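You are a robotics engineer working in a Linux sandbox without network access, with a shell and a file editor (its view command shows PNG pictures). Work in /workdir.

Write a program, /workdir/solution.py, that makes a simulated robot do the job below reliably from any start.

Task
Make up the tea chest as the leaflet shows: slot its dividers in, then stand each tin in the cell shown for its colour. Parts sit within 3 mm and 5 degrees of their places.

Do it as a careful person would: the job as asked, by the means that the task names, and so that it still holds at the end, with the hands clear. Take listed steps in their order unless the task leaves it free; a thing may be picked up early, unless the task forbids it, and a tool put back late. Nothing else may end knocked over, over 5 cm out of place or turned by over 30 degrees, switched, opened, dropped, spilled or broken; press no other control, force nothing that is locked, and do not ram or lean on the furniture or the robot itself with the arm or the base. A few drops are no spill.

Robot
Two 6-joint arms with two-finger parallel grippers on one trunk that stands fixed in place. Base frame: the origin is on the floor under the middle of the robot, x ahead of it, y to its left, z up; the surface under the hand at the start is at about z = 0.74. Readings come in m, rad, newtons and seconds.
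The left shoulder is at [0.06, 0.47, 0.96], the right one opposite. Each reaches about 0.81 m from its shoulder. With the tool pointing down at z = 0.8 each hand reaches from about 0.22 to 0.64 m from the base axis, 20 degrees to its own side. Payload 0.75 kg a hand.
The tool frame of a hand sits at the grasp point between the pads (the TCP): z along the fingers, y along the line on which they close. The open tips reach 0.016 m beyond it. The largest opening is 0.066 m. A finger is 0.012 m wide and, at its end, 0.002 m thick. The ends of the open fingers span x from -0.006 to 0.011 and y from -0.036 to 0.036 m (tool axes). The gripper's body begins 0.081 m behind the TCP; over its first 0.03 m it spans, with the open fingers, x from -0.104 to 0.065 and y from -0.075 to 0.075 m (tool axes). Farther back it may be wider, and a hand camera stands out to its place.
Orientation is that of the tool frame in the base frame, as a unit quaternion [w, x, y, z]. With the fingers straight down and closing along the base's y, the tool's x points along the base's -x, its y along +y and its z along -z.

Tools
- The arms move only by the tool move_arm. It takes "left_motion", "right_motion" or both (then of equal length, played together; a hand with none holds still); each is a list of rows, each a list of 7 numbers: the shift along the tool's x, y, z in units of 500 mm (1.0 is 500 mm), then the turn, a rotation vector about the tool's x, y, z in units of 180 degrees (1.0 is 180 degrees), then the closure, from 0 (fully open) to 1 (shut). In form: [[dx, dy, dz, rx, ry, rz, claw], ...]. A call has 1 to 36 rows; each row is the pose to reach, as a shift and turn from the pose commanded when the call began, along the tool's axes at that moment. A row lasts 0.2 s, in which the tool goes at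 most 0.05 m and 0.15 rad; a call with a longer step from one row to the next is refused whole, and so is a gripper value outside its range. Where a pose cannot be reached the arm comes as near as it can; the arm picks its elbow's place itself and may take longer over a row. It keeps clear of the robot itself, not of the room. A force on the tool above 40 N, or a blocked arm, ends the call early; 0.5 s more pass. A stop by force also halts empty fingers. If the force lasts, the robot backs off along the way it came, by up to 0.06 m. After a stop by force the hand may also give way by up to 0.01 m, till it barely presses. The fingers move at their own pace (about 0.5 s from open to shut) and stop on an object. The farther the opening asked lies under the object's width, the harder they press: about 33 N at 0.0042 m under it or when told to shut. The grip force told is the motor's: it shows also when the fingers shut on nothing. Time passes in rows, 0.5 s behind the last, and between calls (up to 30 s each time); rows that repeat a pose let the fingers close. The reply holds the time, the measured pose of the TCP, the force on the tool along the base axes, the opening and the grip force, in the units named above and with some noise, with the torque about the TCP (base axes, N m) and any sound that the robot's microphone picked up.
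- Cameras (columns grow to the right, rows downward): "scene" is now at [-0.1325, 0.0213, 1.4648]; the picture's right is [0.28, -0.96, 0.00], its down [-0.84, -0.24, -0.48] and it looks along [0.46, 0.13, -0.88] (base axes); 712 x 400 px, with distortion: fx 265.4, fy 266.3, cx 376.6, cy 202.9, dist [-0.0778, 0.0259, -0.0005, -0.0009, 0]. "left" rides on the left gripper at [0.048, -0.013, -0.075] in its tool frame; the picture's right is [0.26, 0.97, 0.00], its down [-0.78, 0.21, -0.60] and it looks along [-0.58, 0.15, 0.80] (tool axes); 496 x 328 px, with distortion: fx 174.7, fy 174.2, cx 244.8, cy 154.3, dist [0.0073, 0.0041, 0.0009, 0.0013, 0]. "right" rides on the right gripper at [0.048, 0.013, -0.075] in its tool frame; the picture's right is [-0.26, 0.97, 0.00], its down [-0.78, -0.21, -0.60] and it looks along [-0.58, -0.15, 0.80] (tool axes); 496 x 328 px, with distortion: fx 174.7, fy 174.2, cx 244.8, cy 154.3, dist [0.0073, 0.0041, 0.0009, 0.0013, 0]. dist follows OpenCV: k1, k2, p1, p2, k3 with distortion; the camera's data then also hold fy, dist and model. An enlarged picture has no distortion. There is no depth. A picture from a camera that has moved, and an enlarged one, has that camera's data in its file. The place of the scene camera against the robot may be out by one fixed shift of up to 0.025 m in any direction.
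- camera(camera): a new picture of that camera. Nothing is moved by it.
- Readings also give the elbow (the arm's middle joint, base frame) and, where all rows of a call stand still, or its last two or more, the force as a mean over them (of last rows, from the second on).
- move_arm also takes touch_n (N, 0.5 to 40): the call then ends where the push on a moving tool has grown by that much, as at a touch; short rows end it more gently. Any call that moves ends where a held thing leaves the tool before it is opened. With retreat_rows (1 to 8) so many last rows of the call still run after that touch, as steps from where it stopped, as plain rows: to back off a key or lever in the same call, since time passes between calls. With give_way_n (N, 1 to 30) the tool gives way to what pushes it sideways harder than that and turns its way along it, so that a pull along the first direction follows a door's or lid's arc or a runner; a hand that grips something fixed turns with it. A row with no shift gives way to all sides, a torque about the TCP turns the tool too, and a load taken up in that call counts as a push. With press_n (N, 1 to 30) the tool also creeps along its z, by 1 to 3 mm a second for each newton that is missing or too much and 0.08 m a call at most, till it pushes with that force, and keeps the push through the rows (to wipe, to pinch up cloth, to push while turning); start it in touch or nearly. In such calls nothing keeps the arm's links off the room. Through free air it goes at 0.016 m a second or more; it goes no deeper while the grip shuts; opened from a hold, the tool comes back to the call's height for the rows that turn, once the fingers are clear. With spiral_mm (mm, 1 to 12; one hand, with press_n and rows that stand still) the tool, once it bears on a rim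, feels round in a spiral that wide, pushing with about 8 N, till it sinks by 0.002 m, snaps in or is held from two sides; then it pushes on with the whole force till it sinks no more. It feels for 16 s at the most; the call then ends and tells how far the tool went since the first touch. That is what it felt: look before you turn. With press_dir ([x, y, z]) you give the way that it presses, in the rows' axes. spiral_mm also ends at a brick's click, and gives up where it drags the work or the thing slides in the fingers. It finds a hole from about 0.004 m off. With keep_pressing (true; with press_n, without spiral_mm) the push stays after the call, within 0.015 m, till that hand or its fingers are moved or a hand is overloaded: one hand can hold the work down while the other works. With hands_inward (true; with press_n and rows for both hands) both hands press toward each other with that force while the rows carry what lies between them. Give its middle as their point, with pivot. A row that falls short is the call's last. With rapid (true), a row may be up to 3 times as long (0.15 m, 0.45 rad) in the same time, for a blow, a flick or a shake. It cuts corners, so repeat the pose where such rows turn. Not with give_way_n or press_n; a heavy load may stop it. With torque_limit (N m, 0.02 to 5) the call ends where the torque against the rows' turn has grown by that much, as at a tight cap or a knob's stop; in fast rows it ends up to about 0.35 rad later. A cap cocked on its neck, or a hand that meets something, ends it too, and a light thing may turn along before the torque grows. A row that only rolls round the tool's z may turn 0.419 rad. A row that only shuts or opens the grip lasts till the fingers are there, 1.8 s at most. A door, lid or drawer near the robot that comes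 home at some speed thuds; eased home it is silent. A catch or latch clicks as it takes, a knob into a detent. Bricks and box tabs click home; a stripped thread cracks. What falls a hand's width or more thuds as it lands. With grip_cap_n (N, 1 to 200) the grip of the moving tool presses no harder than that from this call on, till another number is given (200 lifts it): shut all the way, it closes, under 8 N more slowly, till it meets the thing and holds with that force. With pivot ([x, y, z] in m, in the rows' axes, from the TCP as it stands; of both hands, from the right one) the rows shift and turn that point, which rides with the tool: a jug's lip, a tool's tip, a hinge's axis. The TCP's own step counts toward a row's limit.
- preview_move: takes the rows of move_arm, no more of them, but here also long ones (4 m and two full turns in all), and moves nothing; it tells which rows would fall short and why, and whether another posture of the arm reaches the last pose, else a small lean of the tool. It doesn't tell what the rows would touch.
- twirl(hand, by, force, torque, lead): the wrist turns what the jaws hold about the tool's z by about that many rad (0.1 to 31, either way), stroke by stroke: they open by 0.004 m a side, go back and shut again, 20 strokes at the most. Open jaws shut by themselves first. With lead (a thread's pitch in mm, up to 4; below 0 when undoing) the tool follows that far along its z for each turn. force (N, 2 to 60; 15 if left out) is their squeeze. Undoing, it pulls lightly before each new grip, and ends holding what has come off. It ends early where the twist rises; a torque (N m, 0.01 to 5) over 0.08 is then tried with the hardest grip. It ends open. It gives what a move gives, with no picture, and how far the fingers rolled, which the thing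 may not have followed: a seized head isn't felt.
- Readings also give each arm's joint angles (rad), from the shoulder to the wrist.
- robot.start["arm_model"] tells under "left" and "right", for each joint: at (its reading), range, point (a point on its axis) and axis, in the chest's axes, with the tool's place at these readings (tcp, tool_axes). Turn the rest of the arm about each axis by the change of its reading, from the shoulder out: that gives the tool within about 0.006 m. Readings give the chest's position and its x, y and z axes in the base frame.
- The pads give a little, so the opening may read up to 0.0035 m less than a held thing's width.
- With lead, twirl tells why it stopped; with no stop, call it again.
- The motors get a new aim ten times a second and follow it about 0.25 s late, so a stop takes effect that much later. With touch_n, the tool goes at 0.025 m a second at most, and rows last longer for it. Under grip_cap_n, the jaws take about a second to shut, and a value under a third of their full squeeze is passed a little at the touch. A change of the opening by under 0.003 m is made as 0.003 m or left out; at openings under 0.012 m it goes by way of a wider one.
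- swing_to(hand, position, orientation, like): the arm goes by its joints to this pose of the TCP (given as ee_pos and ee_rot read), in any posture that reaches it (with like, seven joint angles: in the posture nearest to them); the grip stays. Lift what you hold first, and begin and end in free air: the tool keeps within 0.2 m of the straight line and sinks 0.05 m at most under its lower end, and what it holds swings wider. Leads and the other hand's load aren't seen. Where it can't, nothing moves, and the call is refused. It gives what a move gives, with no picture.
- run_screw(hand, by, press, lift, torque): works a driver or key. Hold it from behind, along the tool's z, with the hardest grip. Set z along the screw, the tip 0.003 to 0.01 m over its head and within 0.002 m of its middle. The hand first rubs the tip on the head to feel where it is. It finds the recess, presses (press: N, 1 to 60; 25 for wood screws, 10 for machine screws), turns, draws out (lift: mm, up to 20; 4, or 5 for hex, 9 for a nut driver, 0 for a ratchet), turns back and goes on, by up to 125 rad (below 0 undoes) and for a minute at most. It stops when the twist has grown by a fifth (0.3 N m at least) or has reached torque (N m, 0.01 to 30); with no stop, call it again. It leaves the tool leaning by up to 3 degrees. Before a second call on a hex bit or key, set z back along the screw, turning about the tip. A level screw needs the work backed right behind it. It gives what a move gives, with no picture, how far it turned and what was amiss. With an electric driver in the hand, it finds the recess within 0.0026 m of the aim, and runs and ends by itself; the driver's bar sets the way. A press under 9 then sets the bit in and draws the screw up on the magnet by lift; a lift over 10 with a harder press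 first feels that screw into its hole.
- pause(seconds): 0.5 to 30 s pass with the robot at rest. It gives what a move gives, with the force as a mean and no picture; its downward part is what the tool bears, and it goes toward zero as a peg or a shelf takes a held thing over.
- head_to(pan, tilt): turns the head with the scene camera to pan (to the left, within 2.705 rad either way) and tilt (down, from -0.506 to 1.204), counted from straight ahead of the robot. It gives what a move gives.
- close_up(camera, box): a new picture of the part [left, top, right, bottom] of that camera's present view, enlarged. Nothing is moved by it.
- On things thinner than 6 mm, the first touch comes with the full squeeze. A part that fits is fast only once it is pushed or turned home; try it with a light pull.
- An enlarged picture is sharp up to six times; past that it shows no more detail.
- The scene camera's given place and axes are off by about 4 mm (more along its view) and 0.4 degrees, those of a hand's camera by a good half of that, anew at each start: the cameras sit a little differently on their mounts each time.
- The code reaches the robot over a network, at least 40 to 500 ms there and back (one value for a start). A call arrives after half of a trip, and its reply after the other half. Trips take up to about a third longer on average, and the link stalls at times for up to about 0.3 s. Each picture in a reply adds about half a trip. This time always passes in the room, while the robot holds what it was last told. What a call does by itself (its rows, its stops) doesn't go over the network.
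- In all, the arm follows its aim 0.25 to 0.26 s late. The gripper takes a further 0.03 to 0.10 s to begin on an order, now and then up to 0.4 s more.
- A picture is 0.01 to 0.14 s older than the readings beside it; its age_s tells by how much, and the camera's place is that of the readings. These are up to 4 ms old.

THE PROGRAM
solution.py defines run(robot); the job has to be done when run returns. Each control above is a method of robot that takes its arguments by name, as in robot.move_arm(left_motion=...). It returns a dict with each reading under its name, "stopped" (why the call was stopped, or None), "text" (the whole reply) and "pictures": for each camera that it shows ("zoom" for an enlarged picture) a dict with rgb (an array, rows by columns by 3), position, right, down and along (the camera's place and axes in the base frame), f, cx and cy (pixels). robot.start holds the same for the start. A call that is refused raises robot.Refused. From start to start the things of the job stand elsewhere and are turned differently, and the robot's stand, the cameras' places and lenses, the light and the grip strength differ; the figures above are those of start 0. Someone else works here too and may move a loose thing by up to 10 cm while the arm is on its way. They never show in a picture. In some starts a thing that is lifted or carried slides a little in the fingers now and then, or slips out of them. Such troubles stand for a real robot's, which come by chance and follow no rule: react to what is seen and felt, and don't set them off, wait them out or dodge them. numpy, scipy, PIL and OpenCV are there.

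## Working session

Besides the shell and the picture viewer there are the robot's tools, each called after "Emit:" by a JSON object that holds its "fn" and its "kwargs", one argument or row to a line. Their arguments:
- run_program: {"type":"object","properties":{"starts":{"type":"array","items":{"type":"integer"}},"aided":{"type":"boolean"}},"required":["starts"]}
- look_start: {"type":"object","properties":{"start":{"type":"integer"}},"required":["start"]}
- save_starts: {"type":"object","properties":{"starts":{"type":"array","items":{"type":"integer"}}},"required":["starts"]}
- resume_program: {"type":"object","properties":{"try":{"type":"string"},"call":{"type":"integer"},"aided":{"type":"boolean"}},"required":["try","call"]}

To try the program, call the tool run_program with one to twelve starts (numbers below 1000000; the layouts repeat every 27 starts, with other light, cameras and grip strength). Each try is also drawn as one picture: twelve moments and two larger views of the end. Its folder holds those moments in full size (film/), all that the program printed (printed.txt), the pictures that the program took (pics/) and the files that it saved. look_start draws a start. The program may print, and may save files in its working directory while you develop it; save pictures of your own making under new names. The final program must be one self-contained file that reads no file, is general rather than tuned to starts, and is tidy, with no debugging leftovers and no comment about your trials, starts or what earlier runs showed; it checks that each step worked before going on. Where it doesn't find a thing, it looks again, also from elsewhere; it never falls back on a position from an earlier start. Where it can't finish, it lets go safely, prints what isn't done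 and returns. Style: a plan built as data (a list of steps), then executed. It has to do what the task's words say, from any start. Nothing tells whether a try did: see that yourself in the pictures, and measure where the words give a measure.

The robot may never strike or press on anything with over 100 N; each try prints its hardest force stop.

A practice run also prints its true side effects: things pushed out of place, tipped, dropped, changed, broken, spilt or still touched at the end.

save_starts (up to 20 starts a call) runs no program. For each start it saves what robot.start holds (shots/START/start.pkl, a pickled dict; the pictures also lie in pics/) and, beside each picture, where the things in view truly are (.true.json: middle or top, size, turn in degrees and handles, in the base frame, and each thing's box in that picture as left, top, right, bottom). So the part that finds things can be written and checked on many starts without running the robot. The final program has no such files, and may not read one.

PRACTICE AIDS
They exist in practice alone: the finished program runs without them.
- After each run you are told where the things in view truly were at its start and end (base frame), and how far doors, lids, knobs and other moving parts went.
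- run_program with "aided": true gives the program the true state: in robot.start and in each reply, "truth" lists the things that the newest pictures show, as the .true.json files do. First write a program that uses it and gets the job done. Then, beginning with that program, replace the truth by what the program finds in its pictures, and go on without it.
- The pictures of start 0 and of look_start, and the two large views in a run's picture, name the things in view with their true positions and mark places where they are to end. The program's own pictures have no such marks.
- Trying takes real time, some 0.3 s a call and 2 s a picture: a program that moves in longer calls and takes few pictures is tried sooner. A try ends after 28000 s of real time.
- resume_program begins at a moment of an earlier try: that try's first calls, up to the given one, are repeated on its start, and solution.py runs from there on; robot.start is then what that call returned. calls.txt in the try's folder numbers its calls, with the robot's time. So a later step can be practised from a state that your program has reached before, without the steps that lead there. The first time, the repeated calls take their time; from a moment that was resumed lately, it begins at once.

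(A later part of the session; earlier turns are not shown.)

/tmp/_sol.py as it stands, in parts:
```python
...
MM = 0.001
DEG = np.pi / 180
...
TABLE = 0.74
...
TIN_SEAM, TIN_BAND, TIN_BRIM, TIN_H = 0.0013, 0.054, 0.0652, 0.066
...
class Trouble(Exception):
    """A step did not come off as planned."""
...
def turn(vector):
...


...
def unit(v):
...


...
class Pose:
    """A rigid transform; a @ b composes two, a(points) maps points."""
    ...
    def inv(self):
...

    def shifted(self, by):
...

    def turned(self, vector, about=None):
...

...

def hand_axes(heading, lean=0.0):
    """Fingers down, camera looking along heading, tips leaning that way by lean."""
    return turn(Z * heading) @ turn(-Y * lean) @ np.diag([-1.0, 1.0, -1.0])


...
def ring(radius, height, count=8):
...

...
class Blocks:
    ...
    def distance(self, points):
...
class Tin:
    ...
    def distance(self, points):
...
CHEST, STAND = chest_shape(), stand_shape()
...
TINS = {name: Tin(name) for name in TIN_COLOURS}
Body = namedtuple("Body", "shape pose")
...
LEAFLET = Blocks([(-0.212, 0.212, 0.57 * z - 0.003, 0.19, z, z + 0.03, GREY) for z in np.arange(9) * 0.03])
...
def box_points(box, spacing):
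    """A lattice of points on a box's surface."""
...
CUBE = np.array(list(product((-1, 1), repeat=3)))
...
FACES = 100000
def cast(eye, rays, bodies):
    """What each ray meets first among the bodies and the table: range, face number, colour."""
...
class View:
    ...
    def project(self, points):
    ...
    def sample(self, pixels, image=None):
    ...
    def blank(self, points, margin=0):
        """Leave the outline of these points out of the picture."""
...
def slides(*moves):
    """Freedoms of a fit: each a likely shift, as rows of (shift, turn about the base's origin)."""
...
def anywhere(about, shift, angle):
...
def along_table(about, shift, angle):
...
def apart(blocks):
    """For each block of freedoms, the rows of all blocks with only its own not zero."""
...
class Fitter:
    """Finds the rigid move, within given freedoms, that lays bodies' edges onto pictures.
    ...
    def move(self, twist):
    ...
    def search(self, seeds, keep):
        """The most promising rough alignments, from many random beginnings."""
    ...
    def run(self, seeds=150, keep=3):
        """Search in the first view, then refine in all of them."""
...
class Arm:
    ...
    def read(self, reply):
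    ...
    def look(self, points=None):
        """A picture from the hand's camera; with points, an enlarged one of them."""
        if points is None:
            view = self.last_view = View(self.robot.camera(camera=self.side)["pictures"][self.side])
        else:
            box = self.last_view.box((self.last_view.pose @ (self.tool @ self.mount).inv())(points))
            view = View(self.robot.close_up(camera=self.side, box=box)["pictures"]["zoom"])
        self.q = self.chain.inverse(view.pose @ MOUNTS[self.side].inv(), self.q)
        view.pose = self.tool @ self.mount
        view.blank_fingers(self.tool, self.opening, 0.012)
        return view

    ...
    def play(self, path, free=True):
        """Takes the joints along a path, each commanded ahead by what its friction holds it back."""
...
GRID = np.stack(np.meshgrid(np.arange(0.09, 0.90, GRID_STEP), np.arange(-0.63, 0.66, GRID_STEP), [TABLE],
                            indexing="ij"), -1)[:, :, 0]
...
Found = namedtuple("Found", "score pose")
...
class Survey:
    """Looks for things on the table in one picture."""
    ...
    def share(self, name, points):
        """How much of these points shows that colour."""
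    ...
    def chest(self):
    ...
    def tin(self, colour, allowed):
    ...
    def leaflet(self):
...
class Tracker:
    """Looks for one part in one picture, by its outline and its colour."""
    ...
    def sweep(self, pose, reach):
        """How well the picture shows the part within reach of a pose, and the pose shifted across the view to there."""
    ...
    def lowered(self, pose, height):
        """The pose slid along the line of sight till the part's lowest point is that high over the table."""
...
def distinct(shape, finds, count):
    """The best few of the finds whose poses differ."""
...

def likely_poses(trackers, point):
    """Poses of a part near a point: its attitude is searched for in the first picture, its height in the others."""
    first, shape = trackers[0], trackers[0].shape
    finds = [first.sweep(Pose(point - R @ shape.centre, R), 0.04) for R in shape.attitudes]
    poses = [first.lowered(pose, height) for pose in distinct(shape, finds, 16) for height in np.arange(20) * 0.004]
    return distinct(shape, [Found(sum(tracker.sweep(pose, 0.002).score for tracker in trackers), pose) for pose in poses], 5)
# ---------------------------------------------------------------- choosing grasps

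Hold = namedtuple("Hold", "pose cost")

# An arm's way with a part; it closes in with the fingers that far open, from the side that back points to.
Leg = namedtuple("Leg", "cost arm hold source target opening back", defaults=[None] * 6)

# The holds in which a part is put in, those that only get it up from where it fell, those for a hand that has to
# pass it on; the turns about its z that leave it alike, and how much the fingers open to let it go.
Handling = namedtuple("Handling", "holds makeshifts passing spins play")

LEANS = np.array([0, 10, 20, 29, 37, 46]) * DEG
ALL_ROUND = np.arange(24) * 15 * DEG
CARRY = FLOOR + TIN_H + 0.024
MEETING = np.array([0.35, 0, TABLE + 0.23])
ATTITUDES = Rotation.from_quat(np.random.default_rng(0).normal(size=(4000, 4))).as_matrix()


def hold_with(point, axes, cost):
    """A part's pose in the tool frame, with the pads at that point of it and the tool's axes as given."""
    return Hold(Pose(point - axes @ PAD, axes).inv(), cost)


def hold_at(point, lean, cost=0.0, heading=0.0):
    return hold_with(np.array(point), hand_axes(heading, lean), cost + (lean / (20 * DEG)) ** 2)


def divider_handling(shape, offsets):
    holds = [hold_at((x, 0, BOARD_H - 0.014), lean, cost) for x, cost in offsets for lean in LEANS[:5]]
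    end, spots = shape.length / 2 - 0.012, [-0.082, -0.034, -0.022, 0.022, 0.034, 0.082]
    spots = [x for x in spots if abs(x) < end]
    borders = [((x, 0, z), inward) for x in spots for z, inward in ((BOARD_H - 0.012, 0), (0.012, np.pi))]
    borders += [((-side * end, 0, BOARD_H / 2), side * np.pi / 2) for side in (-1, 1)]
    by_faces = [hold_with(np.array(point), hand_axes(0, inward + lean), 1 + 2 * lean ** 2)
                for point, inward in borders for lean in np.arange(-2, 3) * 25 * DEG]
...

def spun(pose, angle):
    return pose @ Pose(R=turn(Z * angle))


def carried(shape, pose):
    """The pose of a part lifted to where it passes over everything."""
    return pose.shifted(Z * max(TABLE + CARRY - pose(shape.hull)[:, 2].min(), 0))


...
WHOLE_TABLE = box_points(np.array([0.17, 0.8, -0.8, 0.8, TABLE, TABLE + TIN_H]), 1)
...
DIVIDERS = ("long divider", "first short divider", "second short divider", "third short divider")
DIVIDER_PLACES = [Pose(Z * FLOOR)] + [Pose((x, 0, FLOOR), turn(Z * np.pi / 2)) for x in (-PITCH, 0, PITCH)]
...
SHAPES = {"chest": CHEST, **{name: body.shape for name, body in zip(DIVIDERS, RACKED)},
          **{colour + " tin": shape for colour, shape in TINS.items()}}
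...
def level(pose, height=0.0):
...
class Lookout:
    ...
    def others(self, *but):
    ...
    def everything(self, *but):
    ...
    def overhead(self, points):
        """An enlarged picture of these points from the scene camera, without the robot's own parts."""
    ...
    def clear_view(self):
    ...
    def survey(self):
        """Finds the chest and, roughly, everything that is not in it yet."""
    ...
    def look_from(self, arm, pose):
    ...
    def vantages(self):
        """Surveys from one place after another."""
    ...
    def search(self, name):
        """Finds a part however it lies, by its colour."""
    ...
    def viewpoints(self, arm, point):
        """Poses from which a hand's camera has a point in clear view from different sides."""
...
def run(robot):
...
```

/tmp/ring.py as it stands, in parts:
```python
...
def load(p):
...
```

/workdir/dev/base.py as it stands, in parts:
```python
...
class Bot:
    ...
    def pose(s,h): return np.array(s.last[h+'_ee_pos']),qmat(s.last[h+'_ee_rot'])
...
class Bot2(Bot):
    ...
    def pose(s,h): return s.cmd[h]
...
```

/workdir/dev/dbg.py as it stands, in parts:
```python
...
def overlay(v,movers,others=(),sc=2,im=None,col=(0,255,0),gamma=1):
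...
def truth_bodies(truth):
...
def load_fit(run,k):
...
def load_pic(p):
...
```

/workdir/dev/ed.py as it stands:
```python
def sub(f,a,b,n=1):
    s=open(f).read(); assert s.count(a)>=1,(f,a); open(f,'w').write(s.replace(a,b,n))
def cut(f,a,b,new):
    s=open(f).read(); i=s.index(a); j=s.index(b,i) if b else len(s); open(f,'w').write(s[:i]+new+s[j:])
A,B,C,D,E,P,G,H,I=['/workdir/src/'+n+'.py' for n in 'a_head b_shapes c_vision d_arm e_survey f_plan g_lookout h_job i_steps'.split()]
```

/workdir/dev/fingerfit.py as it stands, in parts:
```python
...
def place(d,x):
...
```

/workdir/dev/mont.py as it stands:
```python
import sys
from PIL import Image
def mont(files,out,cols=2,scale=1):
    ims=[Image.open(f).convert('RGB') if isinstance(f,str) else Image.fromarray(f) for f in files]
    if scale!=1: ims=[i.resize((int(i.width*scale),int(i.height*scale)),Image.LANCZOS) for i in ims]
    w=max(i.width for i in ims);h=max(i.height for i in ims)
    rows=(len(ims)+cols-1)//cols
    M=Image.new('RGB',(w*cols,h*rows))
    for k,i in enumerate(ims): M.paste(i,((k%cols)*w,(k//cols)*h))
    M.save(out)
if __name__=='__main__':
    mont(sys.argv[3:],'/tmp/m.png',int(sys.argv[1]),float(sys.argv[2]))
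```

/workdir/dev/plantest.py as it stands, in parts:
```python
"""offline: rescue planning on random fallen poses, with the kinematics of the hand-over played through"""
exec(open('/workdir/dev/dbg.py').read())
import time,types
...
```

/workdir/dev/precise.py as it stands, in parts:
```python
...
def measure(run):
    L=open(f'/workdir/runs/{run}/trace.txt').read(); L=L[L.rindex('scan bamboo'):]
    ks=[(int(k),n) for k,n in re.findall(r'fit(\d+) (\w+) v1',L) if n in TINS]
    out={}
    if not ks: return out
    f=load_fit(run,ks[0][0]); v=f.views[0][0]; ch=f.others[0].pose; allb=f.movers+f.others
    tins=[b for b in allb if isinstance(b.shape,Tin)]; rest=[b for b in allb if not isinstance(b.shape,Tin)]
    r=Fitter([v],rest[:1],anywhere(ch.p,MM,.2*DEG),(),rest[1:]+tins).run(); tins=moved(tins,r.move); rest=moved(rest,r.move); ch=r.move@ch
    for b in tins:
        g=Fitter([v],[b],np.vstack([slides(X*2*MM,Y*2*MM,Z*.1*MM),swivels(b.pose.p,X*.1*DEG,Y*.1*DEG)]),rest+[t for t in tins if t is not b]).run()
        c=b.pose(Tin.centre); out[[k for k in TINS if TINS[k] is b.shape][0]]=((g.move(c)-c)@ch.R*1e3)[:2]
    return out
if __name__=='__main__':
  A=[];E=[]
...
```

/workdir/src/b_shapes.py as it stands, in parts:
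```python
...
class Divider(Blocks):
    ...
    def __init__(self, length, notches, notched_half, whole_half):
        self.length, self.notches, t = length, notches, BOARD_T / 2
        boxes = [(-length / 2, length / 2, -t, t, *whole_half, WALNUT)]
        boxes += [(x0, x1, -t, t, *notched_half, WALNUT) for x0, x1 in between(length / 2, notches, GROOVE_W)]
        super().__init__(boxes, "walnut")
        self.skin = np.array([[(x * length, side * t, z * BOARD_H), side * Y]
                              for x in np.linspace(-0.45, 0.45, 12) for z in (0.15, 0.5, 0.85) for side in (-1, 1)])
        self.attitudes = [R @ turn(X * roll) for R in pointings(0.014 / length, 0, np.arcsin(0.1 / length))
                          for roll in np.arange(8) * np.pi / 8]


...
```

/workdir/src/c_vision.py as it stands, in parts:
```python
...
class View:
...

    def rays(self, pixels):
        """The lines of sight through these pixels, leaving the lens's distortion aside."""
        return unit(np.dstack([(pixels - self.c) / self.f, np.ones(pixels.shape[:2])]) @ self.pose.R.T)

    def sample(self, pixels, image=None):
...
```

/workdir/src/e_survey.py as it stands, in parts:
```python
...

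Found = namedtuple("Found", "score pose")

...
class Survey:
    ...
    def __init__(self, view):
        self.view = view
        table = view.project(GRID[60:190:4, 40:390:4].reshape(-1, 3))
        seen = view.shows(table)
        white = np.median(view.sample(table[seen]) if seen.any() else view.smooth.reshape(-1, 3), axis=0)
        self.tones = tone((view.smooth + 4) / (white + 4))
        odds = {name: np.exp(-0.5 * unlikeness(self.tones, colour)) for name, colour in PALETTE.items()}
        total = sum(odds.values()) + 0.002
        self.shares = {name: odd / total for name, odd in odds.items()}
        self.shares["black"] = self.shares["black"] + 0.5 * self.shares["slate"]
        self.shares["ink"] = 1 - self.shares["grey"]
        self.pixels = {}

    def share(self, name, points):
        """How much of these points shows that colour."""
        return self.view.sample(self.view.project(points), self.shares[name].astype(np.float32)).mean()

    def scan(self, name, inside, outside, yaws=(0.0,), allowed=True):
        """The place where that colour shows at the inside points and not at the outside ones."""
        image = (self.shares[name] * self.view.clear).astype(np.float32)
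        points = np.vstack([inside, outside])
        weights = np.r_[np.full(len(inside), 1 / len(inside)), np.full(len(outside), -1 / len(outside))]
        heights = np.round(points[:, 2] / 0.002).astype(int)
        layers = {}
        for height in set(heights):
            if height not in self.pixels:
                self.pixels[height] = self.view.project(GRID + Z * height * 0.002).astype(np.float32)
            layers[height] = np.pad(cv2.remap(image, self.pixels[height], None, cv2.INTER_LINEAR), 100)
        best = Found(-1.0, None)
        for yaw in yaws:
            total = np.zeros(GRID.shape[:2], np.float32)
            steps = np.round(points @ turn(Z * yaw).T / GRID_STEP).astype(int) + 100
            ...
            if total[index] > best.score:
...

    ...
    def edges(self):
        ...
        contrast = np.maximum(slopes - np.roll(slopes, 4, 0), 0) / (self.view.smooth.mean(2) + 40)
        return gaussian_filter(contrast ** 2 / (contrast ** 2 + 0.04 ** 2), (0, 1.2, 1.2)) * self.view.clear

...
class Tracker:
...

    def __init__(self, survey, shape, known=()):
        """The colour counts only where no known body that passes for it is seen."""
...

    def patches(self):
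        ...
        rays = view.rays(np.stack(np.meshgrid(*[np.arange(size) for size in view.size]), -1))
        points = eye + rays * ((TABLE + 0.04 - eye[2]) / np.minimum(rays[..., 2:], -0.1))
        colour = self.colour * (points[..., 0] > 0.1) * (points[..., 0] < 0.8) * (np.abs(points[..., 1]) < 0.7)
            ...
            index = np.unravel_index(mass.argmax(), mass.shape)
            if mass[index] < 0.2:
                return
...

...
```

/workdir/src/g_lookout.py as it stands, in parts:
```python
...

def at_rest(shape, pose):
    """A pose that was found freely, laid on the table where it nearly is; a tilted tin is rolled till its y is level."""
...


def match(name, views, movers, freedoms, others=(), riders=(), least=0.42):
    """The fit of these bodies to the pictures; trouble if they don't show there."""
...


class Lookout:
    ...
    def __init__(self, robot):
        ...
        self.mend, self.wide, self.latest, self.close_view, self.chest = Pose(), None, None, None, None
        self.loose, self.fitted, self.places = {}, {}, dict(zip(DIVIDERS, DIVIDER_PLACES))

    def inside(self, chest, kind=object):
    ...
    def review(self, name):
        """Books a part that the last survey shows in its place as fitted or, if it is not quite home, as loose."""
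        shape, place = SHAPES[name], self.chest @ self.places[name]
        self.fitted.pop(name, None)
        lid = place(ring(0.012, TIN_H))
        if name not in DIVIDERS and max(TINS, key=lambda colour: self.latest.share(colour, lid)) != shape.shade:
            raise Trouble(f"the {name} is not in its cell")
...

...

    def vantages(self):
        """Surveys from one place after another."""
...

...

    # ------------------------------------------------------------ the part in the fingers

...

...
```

View /tmp/m.png

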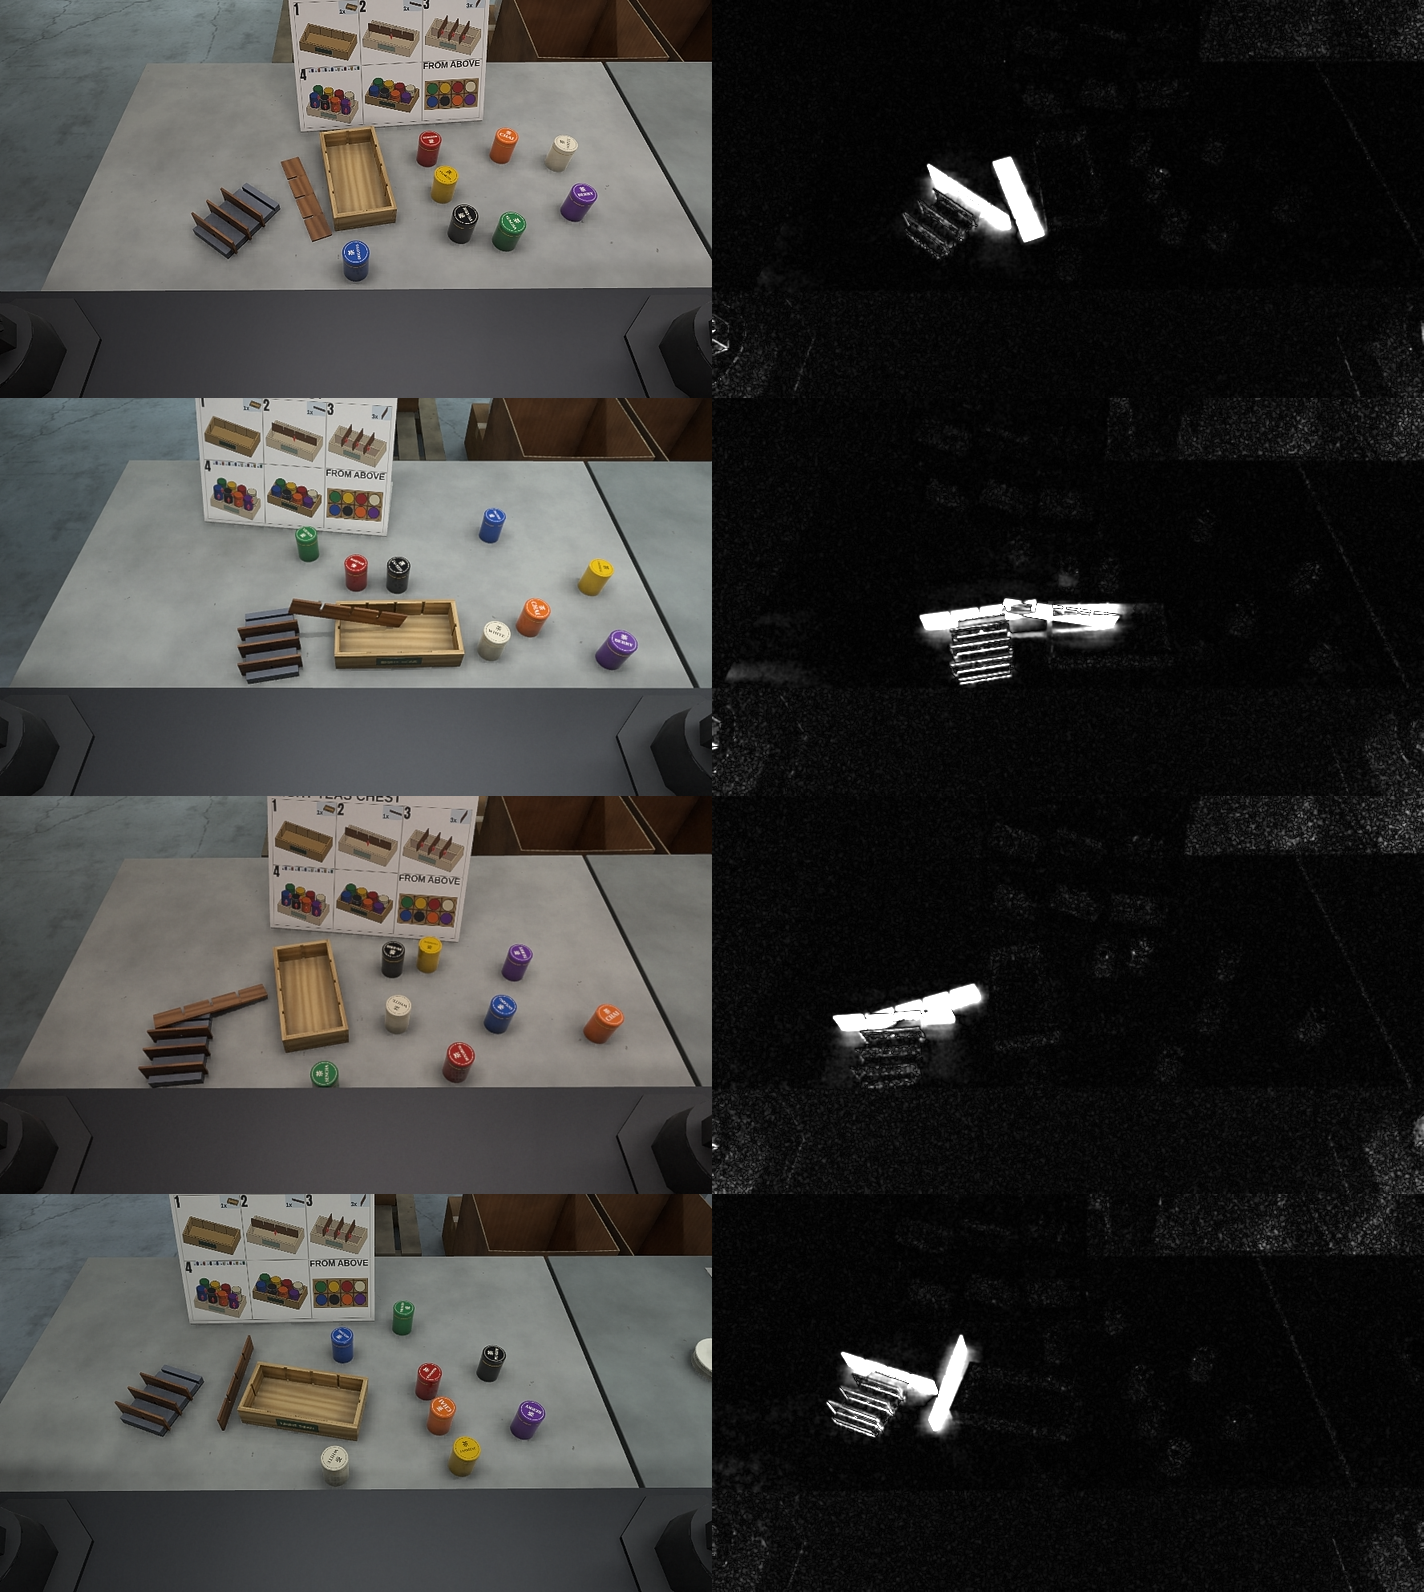

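```bash
cd /workdir && cp -r src dev/src_029 && python - <<'P'
import sys; sys.path.insert(0,'dev')
from ed import *
sub(B,'super().__init__(boxes, "walnut")','super().__init__(boxes, "brown")')
sub(C,'''    def rays(self, pixels):
        """The lines of sight through these pixels, leaving the lens's distortion aside."""
        return unit(np.dstack([(pixels - self.c) / self.f, np.ones(pixels.shape[:2])]) @ self.pose.R.T)
''','''    def rays(self, stride=1):
        """The lines of sight through the pixels, leaving the lens's distortion aside."""
        pixels = np.stack(np.meshgrid(*[np.arange(stride // 2, size, stride) for size in self.size]), -1)
        return unit(np.dstack([(pixels - self.c) / self.f, np.ones(pixels.shape[:2])]) @ self.pose.R.T)

    def news(self, before):
        """How clearly each pixel differs from an earlier picture that was taken from the same place."""
        pixels, near = before.project(self.pose.p + self.rays()), np.ones((3, 3))
        low, high = (before.sample(pixels, bound(before.smooth, near)) for bound in (cv2.erode, cv2.dilate))
        return np.clip(np.abs(np.log((self.smooth + 8) / (np.clip(self.smooth, low, high) + 8))).max(2) / 0.06 - 0.7, 0, 1)
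''')
sub(E,'''        self.shares["ink"] =''','''        self.shares["brown"] = self.shares["walnut"] + self.shares["orange"] + 0.002 / total
        self.shares["ink"] =''')
cut(E,'    def __init__(self, survey, shape, known=()):','        points = eye + rays','''    def __init__(self, survey, shape, known=(), before=None):
        """Colour counts only where no known body passes for it; what an earlier picture showed too counts less."""
        self.view = view = survey.view
        self.shape, rays = shape, view.rays(3)
        face = cast(view.pose.p, rays.reshape(-1, 3), known)[1].reshape(rays.shape[:2])
        telling = np.array([1] + [body.shape is not LEAFLET and body.shape.shade != shape.shade for body in known])
        telling = cv2.resize(telling[face // FACES].astype(np.float32), tuple(view.size))
        edges = survey.edges
        if before:
            news = view.news(before)
            telling = np.maximum(0.3 * telling, news)
            edges = edges * np.maximum(0.5, cv2.dilate(news, np.ones((9, 9))))
        self.colour = cv2.blur(np.float32(survey.shares[shape.shade] * telling), (3, 3)) * view.clear
        layers = np.where(view.clear, [*edges, self.colour], UNSEEN)
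        self.layers = np.pad(np.float32(layers), [(0, 0)] + [(self.MARGIN,) * 2] * 2, constant_values=UNSEEN)

    def patches(self):
        """Points over the table where the biggest patches of the part's colour are."""
        view, eye, rays = self.view, self.view.pose.p, self.view.rays()
''')
sub(E,'if mass[index] < 0.2:','if mass[index] < 0.1:')
sub(E,'Found = namedtuple','UNSEEN = 0.25\n\nFound = namedtuple')
sub(E,'(0, 1.2, 1.2)) * self.view.clear','(0, 1.2, 1.2))')
P
sed -n '/^class Tracker/,/def sweep/p' src/e_survey.py; ls runs/028_start13/pics | sed -n 10,14p; ls /tmp/*.py | head -30; grep -n "fit2[5-9][0-9] green" runs/029_start32/trace.txt | head -3
```

```text
class Tracker:
    """Looks for one part in one picture, by its outline and its colour."""

    MARGIN = 200

    def __init__(self, survey, shape, known=(), before=None):
        """Colour counts only where no known body passes for it; what an earlier picture showed too counts less."""
        self.view = view = survey.view
        self.shape, rays = shape, view.rays(3)
        face = cast(view.pose.p, rays.reshape(-1, 3), known)[1].reshape(rays.shape[:2])
        telling = np.array([1] + [body.shape is not LEAFLET and body.shape.shade != shape.shade for body in known])
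        telling = cv2.resize(telling[face // FACES].astype(np.float32), tuple(view.size))
        edges = survey.edges
        if before:
            news = view.news(before)
            telling = np.maximum(0.3 * telling, news)
            edges = edges * np.maximum(0.5, cv2.dilate(news, np.ones((9, 9))))
        self.colour = cv2.blur(np.float32(survey.shares[shape.shade] * telling), (3, 3)) * view.clear
        layers = np.where(view.clear, [*edges, self.colour], UNSEEN)
        self.layers = np.pad(np.float32(layers), [(0, 0)] + [(self.MARGIN,) * 2] * 2, constant_values=UNSEEN)

    def patches(self):
        """Points over the table where the biggest patches of the part's colour are."""
        view, eye, rays = self.view, self.view.pose.p, self.view.rays()
        points = eye + rays * ((TABLE + 0.04 - eye[2]) / np.minimum(rays[..., 2:], -0.1))
        colour = self.colour * (points[..., 0] > 0.1) * (points[..., 0] < 0.8) * (np.abs(points[..., 1]) < 0.7)
        mass = cv2.GaussianBlur(colour, (0, 0), 0.008 * view.f[0] / (eye[2] - TABLE))
        for _ in range(3):
            index = np.unravel_index(mass.argmax(), mass.shape)
            if mass[index] < 0.1:
                return
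            point = points[index]
            for _ in range(4):
                near = np.linalg.norm(points - point, axis=2) < self.shape.radius + 0.01
                point = np.average(points[near], axis=0, weights=colour[near] ** 2 + 1e-6)
            mass[near] = mass[index] = colour[near] = 0
            yield point

    def sweep(self, pose, reach):
009_zoom.png
010_zoom.json
010_zoom.png
013_left.json
013_left.png
/tmp/_sol.py
/tmp/a.py
/tmp/ba.py
/tmp/drops.py
/tmp/e1.py
/tmp/e2.py
/tmp/f.py
/tmp/lay.py
/tmp/lf.py
/tmp/p.py
/tmp/pal.py
/tmp/q.py
/tmp/reg.py
/tmp/ring.py
/tmp/sol_bak.py
/tmp/t.py
1073:[585 934s]   fit252 green v1 sc 0.13 n 204 d [-0.82  2.43  0.09] [-0.06  0.08 -0.  ]
1080:[592 948s]   fit253 green v3 sc 0.28 n 225 d [-2.44  2.31 -0.34] [ 2.94  2.91 -0.03]
1081:[592 948s]   fit254 green v3 sc 0.26 n 245 d [-0.24  1.42 -4.18] [2.47 2.44 0.04]
```

```bash
cd /workdir && python - <<'P'
import sys; sys.path.insert(0,'dev')
from ed import *
cut(E,'def likely_poses',None,'''def likely_poses(trackers, point):
    """Poses of a part near a point: its attitude is searched for in the first picture, its height in the others."""
    first, shape = trackers[0], trackers[0].shape
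    finds = [first.sweep(Pose(point - R @ shape.centre, R), 0.04) for R in shape.attitudes]
    poses = [first.lowered(pose, height) for pose in distinct(shape, finds, 40) for height in np.arange(20) * 0.004]
    return distinct(shape, [Found(sum(each.sweep(pose, 0.002).score for each in trackers), pose) for pose in poses], 5)


def laid_down(shape, pose):
    """The nearest pose in which a part rests on the table; a lying tin is rolled till its y is level."""
    if isinstance(shape, Tin) and abs(pose.R[2, 2]) < 0.98:
        pose = spun(pose, np.arctan2(pose.R[2, 1], pose.R[2, 0]))
    upward = pose.R[:, np.abs(pose.R[2]).argmax()]
    slant = np.cross(upward, Z) * np.sign(upward[2])
    laid = pose.turned(unit(slant) * np.arcsin(np.linalg.norm(slant)), pose(shape.centre))
    return laid.shifted(Z * (TABLE - laid(shape.hull)[:, 2].min()))


def resting_pose(trackers, point, known):
    """How a part lies near a point, and how well the pictures bear that out."""
    shape, views = trackers[0].shape, [tracker.view for tracker in trackers]

    def fitted(pose, play=anywhere):
        blurs = [slides(*np.eye(3) * 1.5 * MM)] * len(views)
        freedoms, *sways = apart([play(pose(shape.centre), 0.003, 5 * DEG)] + blurs)
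        fit = Fitter(views, [Body(shape, pose)], freedoms, known, sways=sways).run()
        seen = sum(np.linalg.norm(fit.amounts @ sway) > 0 for sway in sways) / len(views)
        shown = trackers[0].sweep(fit.move @ pose, 0.003).score
        return Found(fit.score * fit.count / (fit.count + 25) * (0.7 + 0.3 * seen) + 0.3 * shown, fit.move @ pose)

    def best(finds):
        return max(finds, key=lambda find: find.score)

    found = best([fitted(pose) for pose in likely_poses(trackers, point)])
    for _ in range(2):
        middle = found.pose(shape.centre)
        found = best([fitted(found.pose.turned(found.pose.R[:, 0] * flip, middle)) for flip in (0, np.pi)])
    laid = fitted(laid_down(shape, found.pose), along_table)
    return laid if laid.score > found.score - 0.03 else found
''')
cut(P,'def spun','def carried','')
sub(A,'def hand_axes','''def spun(pose, angle):
    return pose @ Pose(R=turn(Z * angle))


def hand_axes''')
P
cat > dev/ex.py <<'P'
# offline test of the search on saved examine data: ex.py  (cases listed below)
exec(open('/workdir/dev/dbg.py').read())
import time,re
def cases(prefix):
    out=[]
    for d in sorted(glob.glob(f'/workdir/runs/{prefix}*')):
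        L=open(d+'/trace.txt').read().split('\n'); run=os.path.basename(d)
        for i,l in enumerate(L):
            if 'EXAMINE' in l:
                k=next(int(re.search(r'fit(\d+)',m).group(1)) for m in L[i:] if re.search(r'fit\d+ ',m))
                out.append((run,k,l.split('EXAMINE ')[1].strip(),int(l[1:].split()[0])))
    return out
def truth(run,call,name):
    log=pickle.load(open(f'/workdir/runs/{run}/log2.pkl','rb'))[0]
    T=[r[2]['truth'] for r in log[:call] if r[2].get('truth') and r[0]=='close_up' and r[1]['camera']=='scene']
    for tr in T[::-1][:3]:
        c=[(t['centre'],t['tilt']) for t in tr if name.split()[-2] in t['name']]
        if c: return c
def surveys(run):
    fs=sorted(glob.glob(f'/workdir/runs/{run}/pics/*zoom*.json')); L=[(int(os.path.basename(f)[:3]),json.load(open(f))['f'],f[:-5]) for f in fs]
    return [(n,p) for n,f,p in L if 430<f<470]
def test(run,k,name,call,before=None,show=True):
    f=load_fit(run,k); views=[v for v,_ in f.views]; shape=f.movers[0].shape; known=f.others
    S=surveys(run); L=open(f'/workdir/runs/{run}/trace.txt').read().split('\n')
    c0=next(int(l[1:].split()[0]) for l in L if 'LOCATE '+name in l)
    log=pickle.load(open(f'/workdir/runs/{run}/log2.pkl','rb'))[0]
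    zs=[i+1 for i,r in enumerate(log) if r[0]=='close_up']; ps=sorted(glob.glob(f'/workdir/runs/{run}/pics/*zoom*.json'))
    assert len(zs)==len(ps),(len(zs),len(ps))
    sv=[(z,p[:-5]) for z,p in zip(zs,ps) if 430<json.load(open(p))['f']<470 and log[z-1][1]['camera']=='scene']
    b=load_pic([p for z,p in sv if z<=c0][-1]); now=load_pic([p for z,p in sv if z<=call][-1]); raw=load_pic([p[:-5] for z,p in zip(zs,ps) if z>call][0])
    mend=views[0].pose@raw.pose.inv()
    for v in (b,now): v.pose=mend@v.pose; v.blank(box_points(np.array([0, 0.18, -0.6, 0.6, 0.83, 0.835]), 1))
    t0=time.time()
    pts=list(Tracker(Survey(now),shape,known,b).patches())
    trackers=[Tracker(Survey(v),shape,known,b if i==0 else None) for i,v in enumerate(views)]
    r=resting_pose(trackers,pts[0],known)
    print(run,k,name,'pts',[p[:2].round(3) for p in pts],'-> %.2f'%r.score,r.pose(shape.centre)*1e3,'tilt %.0f'%(r.pose.tilt/DEG),truth(run,call,name),'%.0fs'%(time.time()-t0))
    return [overlay(v,[Body(shape,r.pose)],known,sc=1) for v in views]
if __name__=='__main__':
    ims=[];seen=set()
    for pre in sys.argv[1:]:
        for c in cases(pre):
            if (c[0],c[2]) in seen and not os.environ.get('ALL'): continue
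            seen.add((c[0],c[2])); ims+=(test(*c)+[np.zeros((4,4,3),np.uint8)]*3)[:3]
    mont(ims,'/tmp/m.png',3,float(os.environ.get('SC',0.8)))
P
python dev/ex.py 028 029
```

```text
028_start10 28 long divider pts [array([0.41, 0.24]), array([0.53, 0.23]), array([ 0.34, -0.15])] -> 1.15 [437.89 244.77 760.  ] tilt 0 [([0.443, 0.243, 0.76], 0)] 7s
028_start10 76 first short divider pts [array([0.41, 0.18]), array([0.49, 0.17]), array([ 0.34, -0.15])] -> 0.92 [405.69 168.13 806.15] tilt 0 [([0.355, 0.402, 0.766], 0), ([0.389, 0.389, 0.766], 0), ([0.411, 0.167, 0.807], 0)] 3s
028_start13 28 long divider pts [array([0.39, 0.1 ]), array([ 0.52, -0.31]), array([ 0.52, -0.  ])] -> 1.12 [427.15 107.37 743.02] tilt 98 [([0.426, 0.113, 0.742], 90)] 6s
028_start14 38 long divider pts [array([0.35, 0.02]), array([ 0.34, -0.32]), array([0.32, 0.17])] -> 1.14 [338.14  19.45 802.65] tilt 160 [([0.336, 0.016, 0.802], 20)] 7s
028_start5 28 long divider pts [array([0.36, 0.27]), array([ 0.33, -0.45])] -> 1.09 [385.05 278.47 755.76] tilt 101 [([0.385, 0.277, 0.756], 104)] 6s
029_start32 253 green tin pts [array([0.23, 0.05])] -> 0.79 [218.41  48.69 773.  ] tilt 0 [([0.215, 0.048, 0.773], 0)] 2s
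```

View /tmp/m.png

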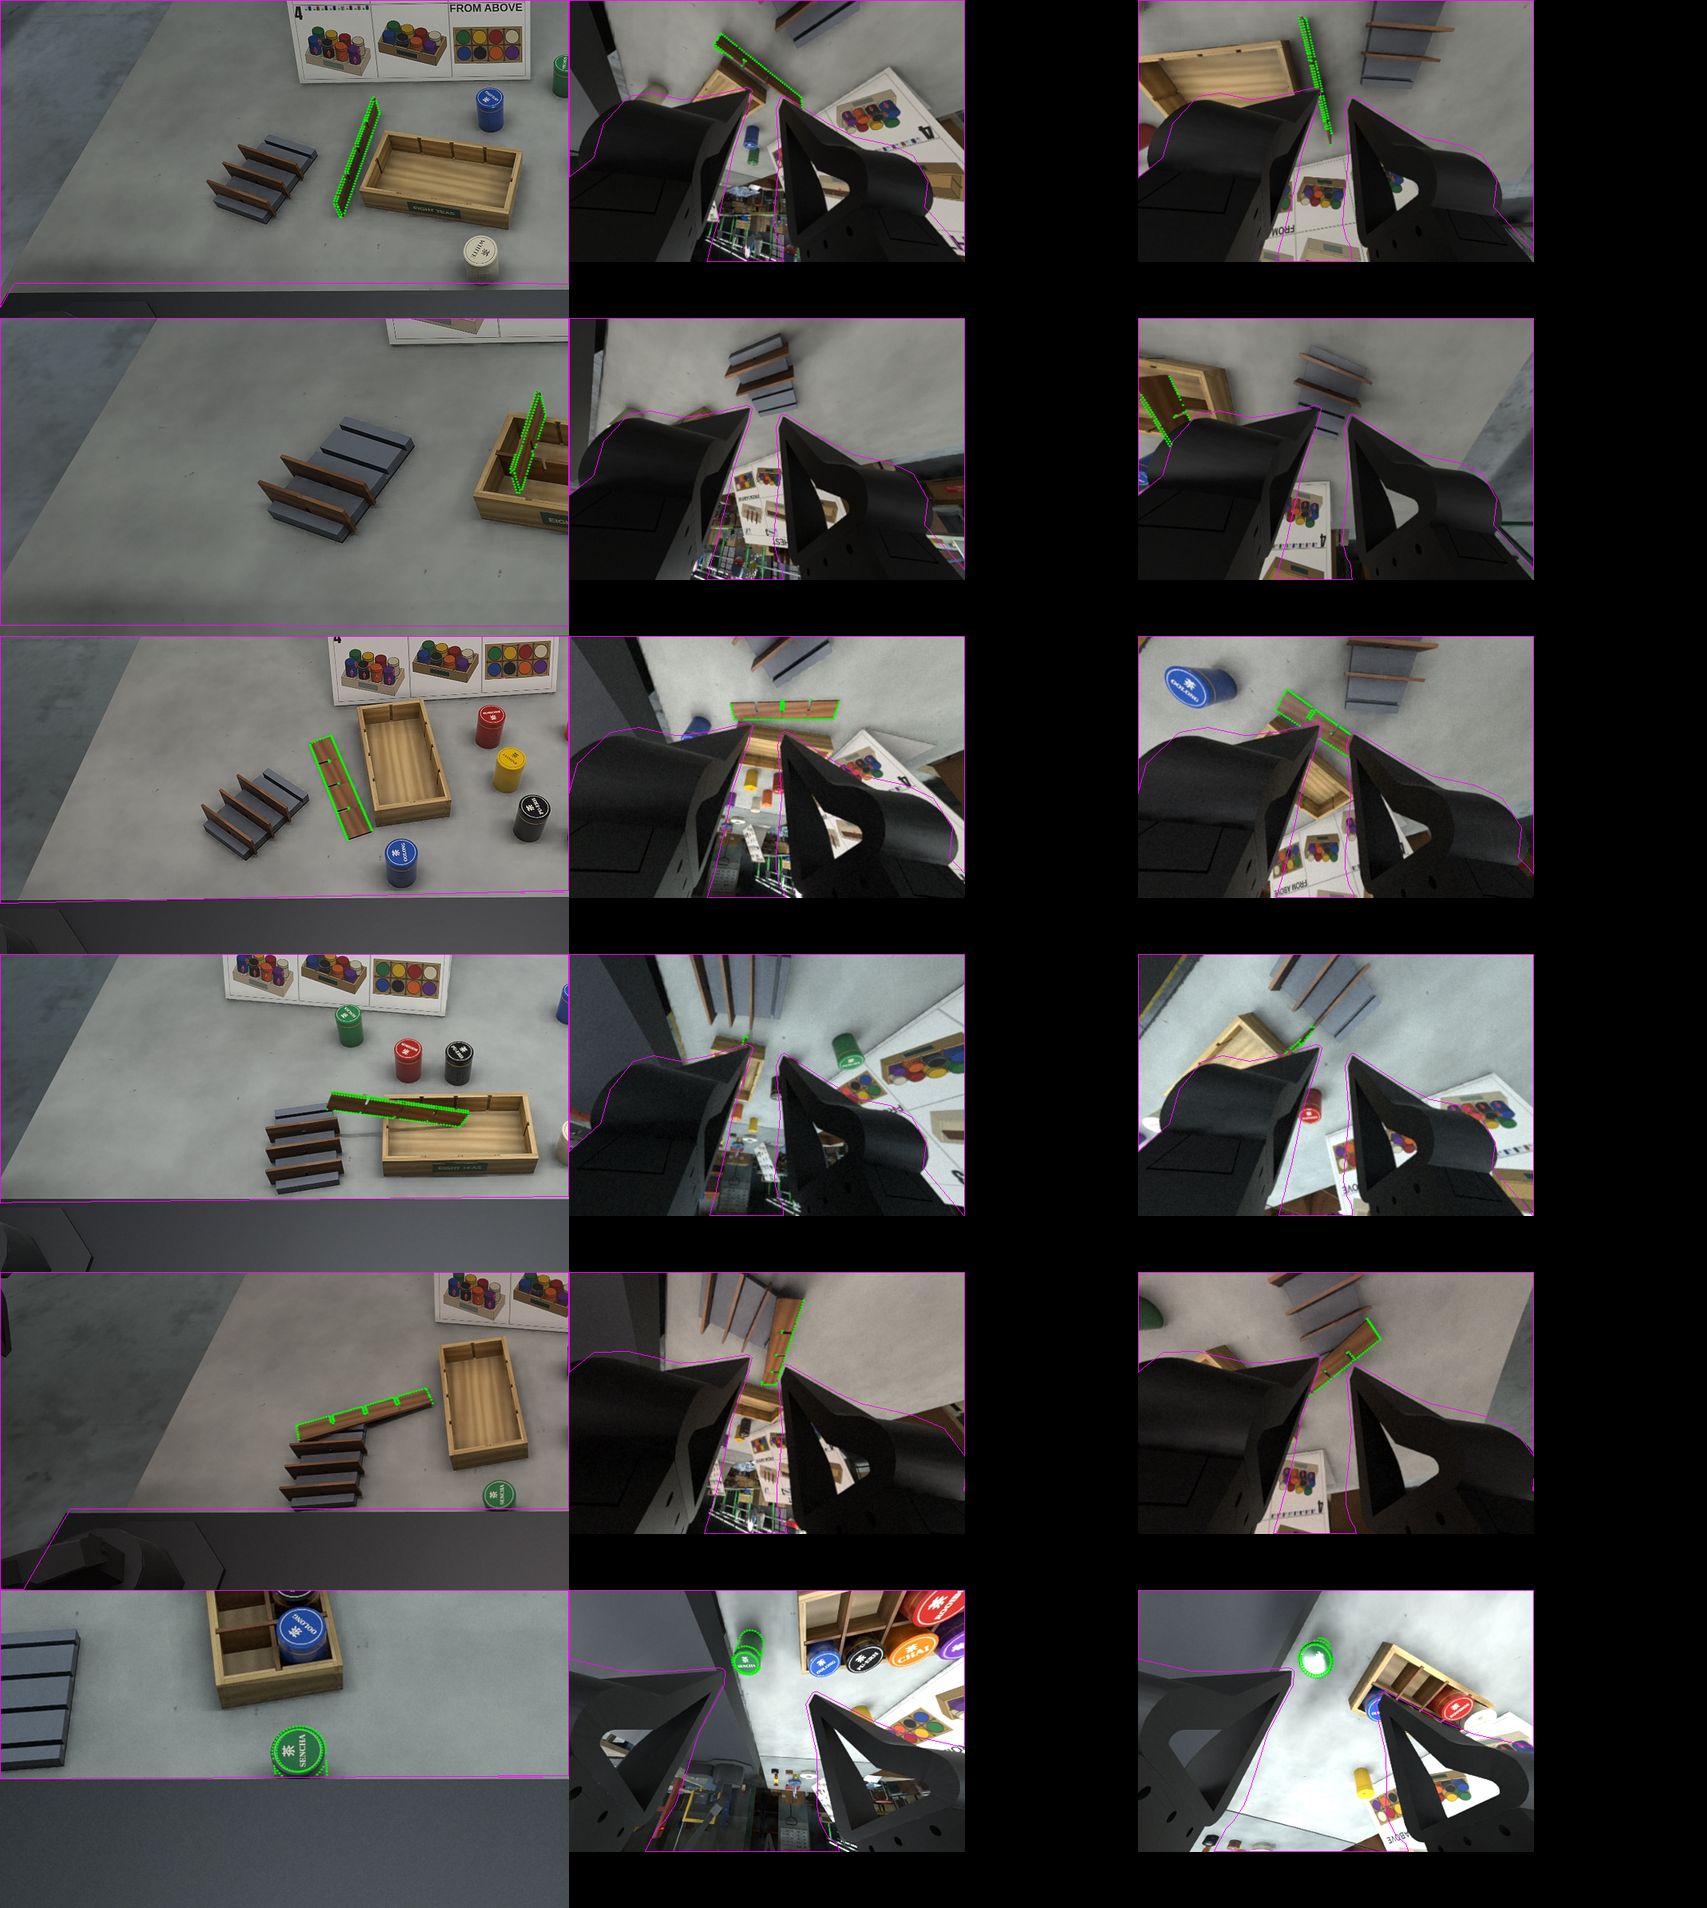

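```bash
cd /workdir && python - <<'P'
import sys; sys.path.insert(0,'dev')
from ed import *
sub(E,'''def resting_pose(trackers, point, known):
    """How a part lies near a point, and how well the pictures bear that out."""''','''def resting_pose(trackers, poses, known):
    """How a part lies, worked out from these rough poses, and how well the pictures bear that out."""''')
sub(E,'''        seen = sum(np.linalg.norm(fit.amounts @ sway) > 0 for sway in sways) / len(views)
''','')
sub(E,''' * (0.7 + 0.3 * seen)''','')
sub(E,'for pose in likely_poses(trackers, point)])','for pose in poses])')
sub(E,'''    return laid if laid.score > found.score - 0.03 else found''','''    print('   laid %.2f free %.2f'%(laid.score,found.score))
    return laid if laid.score > found.score - 0.03 else found''')
cut(G,'def at_rest','def match','')
sub(G,'''        self.loose, self.fitted, self.places = {}, {}, dict(zip(DIVIDERS, DIVIDER_PLACES))''','''        self.loose, self.fitted, self.places = {}, {}, dict(zip(DIVIDERS, DIVIDER_PLACES))
        self.before = {}''')
cut(G,'    def vantages(self):','    # ------------------------------------------------------------ the part in the fingers','''    def trackers(self, name):
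        """Looks for a part from one place after another."""
        shape, known = SHAPES[name], self.everything()
        yield Tracker(self.clear_view(), shape, known, self.before[name])
        for arm in self.arms:
            for pose in list(self.viewpoints(arm, np.array([0.35, arm.chain.shoulder[1] / 2, TABLE + 0.15])))[:2]:
                yield Tracker(Survey(self.look_from(arm, pose)), shape, known)
        self.clear_view()
        yield Tracker(Survey(self.overhead(WHOLE_TABLE)), shape, known)

    def search(self, name):
        """Finds a part however it lies, by its colour and by what has changed on the table."""
        for tracker in self.trackers(name):
            for point in tracker.patches():
                with suppress(Trouble):
                    return self.examine(name, point)
        raise Trouble(f"the {name} is nowhere in view")

    def examine(self, name, point):
        """Works out how a part lies near a point, from the scene camera and the hands'."""
        shape, known = SHAPES[name], self.everything()
        arms = sorted(self.arms, key=lambda arm: np.linalg.norm(arm.chain.shoulder - point))
        posts = [(arm, pose) for arm in arms for pose in self.viewpoints(arm, point + Z * 0.02)]
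        near = [Tracker(Survey(self.look_from(*post)), shape, known) for post in posts[:3]]
        self.clear_view()
        region, poses = point + CUBE * (shape.radius + 0.05), None
        for _ in range(2):
            survey = Survey(self.overhead(region))
            trackers = [Tracker(survey, shape, known, self.before[name])] + near
            score, pose = resting_pose(trackers, poses or likely_poses(trackers, point), known)
            region, poses = np.vstack([pose(shape.hull) + 0.015 * step for step in CUBE]), [pose]
        if score < 0.55 or name not in DIVIDERS and survey.tin_colour(pose(shape.skin[:, 0])) != shape.shade:
            raise Trouble(f"the {name} is not there")
        self.loose[name] = Body(shape, pose)

''')
sub(G,'''        lid = place(ring(0.012, TIN_H))
        if name not in DIVIDERS and max(TINS, key=lambda colour: self.latest.share(colour, lid)) != shape.shade:''','''        if name not in DIVIDERS and self.latest.tin_colour(place(ring(0.012, TIN_H))) != shape.shade:''')
sub(G,'''        shape, place = SHAPES[name], self.chest @ self.places[name]
        if name in self.loose and not begun''','''        shape, place = SHAPES[name], self.chest @ self.places[name]
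        self.before.setdefault(name, self.latest.view)
        if name in self.loose and not begun''')
cut(E,'    def share(self, name, points):','    def scan','''    def tin_colour(self, points):
        """The tins' colour that these points show most of."""
        pixels = self.view.project(points)
        return max(TINS, key=lambda name: self.view.sample(pixels, np.float32(self.shares[name] * self.view.clear)).mean())

''')
sub('dev/ex.py','resting_pose(trackers,pts[0],known)','resting_pose(trackers,likely_poses(trackers,pts[0]),known)')
P
python dev/ex.py 028 029
```

```text
   laid 1.15 free 1.15
028_start10 28 long divider pts [array([0.41, 0.24]), array([0.53, 0.23]), array([ 0.34, -0.15])] -> 1.15 [437.89 244.77 760.  ] tilt 0 [([0.443, 0.243, 0.76], 0)] 6s
   laid 0.24 free 0.99
028_start10 76 first short divider pts [array([0.41, 0.18]), array([0.49, 0.17]), array([ 0.34, -0.15])] -> 0.99 [405.69 168.13 806.15] tilt 0 [([0.355, 0.402, 0.766], 0), ([0.389, 0.389, 0.766], 0), ([0.411, 0.167, 0.807], 0)] 3s
   laid 1.09 free 1.12
028_start13 28 long divider pts [array([0.39, 0.1 ]), array([ 0.52, -0.31]), array([ 0.52, -0.  ])] -> 1.12 [427.15 107.37 743.02] tilt 98 [([0.426, 0.113, 0.742], 90)] 4s
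   laid 0.26 free 1.14
028_start14 38 long divider pts [array([0.35, 0.02]), array([ 0.34, -0.32]), array([0.32, 0.17])] -> 1.14 [338.14  19.45 802.65] tilt 160 [([0.336, 0.016, 0.802], 20)] 4s
   laid 0.85 free 1.09
028_start5 28 long divider pts [array([0.36, 0.27]), array([ 0.33, -0.45])] -> 1.09 [385.05 278.47 755.76] tilt 101 [([0.385, 0.277, 0.756], 104)] 6s
   laid 0.79 free 0.81
029_start32 253 green tin pts [array([0.23, 0.05])] -> 0.79 [218.41  48.69 773.  ] tilt 0 [([0.215, 0.048, 0.773], 0)] 2s
```

```bash
cd /workdir && python - <<'P'
import sys; sys.path.insert(0,'dev')
from ed import *
sub(E,'''    print('   laid %.2f free %.2f'%(laid.score,found.score))
    return laid if laid.score > found.score - 0.03 else found''','''    return laid if laid.score > found.score - 0.1 else found''')
P
cat > dev/tins.py <<'P'
# offline regression of the rough tin finder: tins.py PREFIX...
exec(open('/workdir/dev/dbg.py').read())
import re
errs=[]
for pre in sys.argv[1:]:
  for d in sorted(glob.glob(f'/workdir/runs/{pre}*')):
    log=pickle.load(open(d+'/log2.pkl','rb'))[0]
    zs=[i+1 for i,r in enumerate(log) if r[0]=='close_up']; ps=sorted(glob.glob(d+'/pics/*zoom*.json'))
    sv=[(z,p[:-5]) for z,p in zip(zs,ps) if 430<json.load(open(p))['f']<470 and log[z-1][1]['camera']=='scene']
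    z,p=sv[3]; v=load_pic(p); T=log[z-1][2]['truth']; tb=truth_bodies(T)
    s=Survey(v); f=Fitter([v],[Body(CHEST,s.chest().pose)],np.vstack([anywhere(tb['chest'].pose.p,.002,.2*DEG),along_table(tb['chest'].pose.p,.005,2*DEG),slides(unit(tb['chest'].pose.p-v.pose.p)*.02)])).run()
    off=tb['chest'].pose.p-(f.move@s.chest().pose).p
    v.pose=v.pose.shifted(off); v.blank(box_points(np.array([0, 0.18, -0.6, 0.6, 0.83, 0.835]), 1)); s=Survey(v); lf=s.leaflet().pose
    allowed = LEAFLET.distance(lf.inv()(GRID.reshape(-1, 3))).reshape(GRID.shape[:2]) > 0.018
    out=[]
    for c,shape in TINS.items():
        if c not in tb: continue
        tr=Tracker(s,shape); col,pose=s.tin(c,allowed); sc,p2=tr.sweep(pose,.035); p2=tr.lowered(p2,0)
        e=[np.linalg.norm((q.p-tb[c].pose.p)[:2])*1e3 for q in (pose,p2)]; errs.append(e)
        if e[1]>8: out.append((c,np.round(e),round(float(sc),2),round(float(tr.sweep(tb[c].pose,.005).score),2)))
    print(os.path.basename(d),out)
print(np.percentile(errs,[50,90,100],axis=0))
P
python dev/tins.py 029 027
```

```text
029_start16 []
029_start27 []
029_start28 []
029_start29 []
029_start30 []
029_start31 []
029_start32 []
029_start34 []
029_start35 []
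029_start36 []
029_start38 []
029_start39 []
027_start13 []
027_start14 []
027_start15 []
027_start6 []
[[3.16 1.6 ]
 [5.66 3.62]
 [8.25 6.43]]
```

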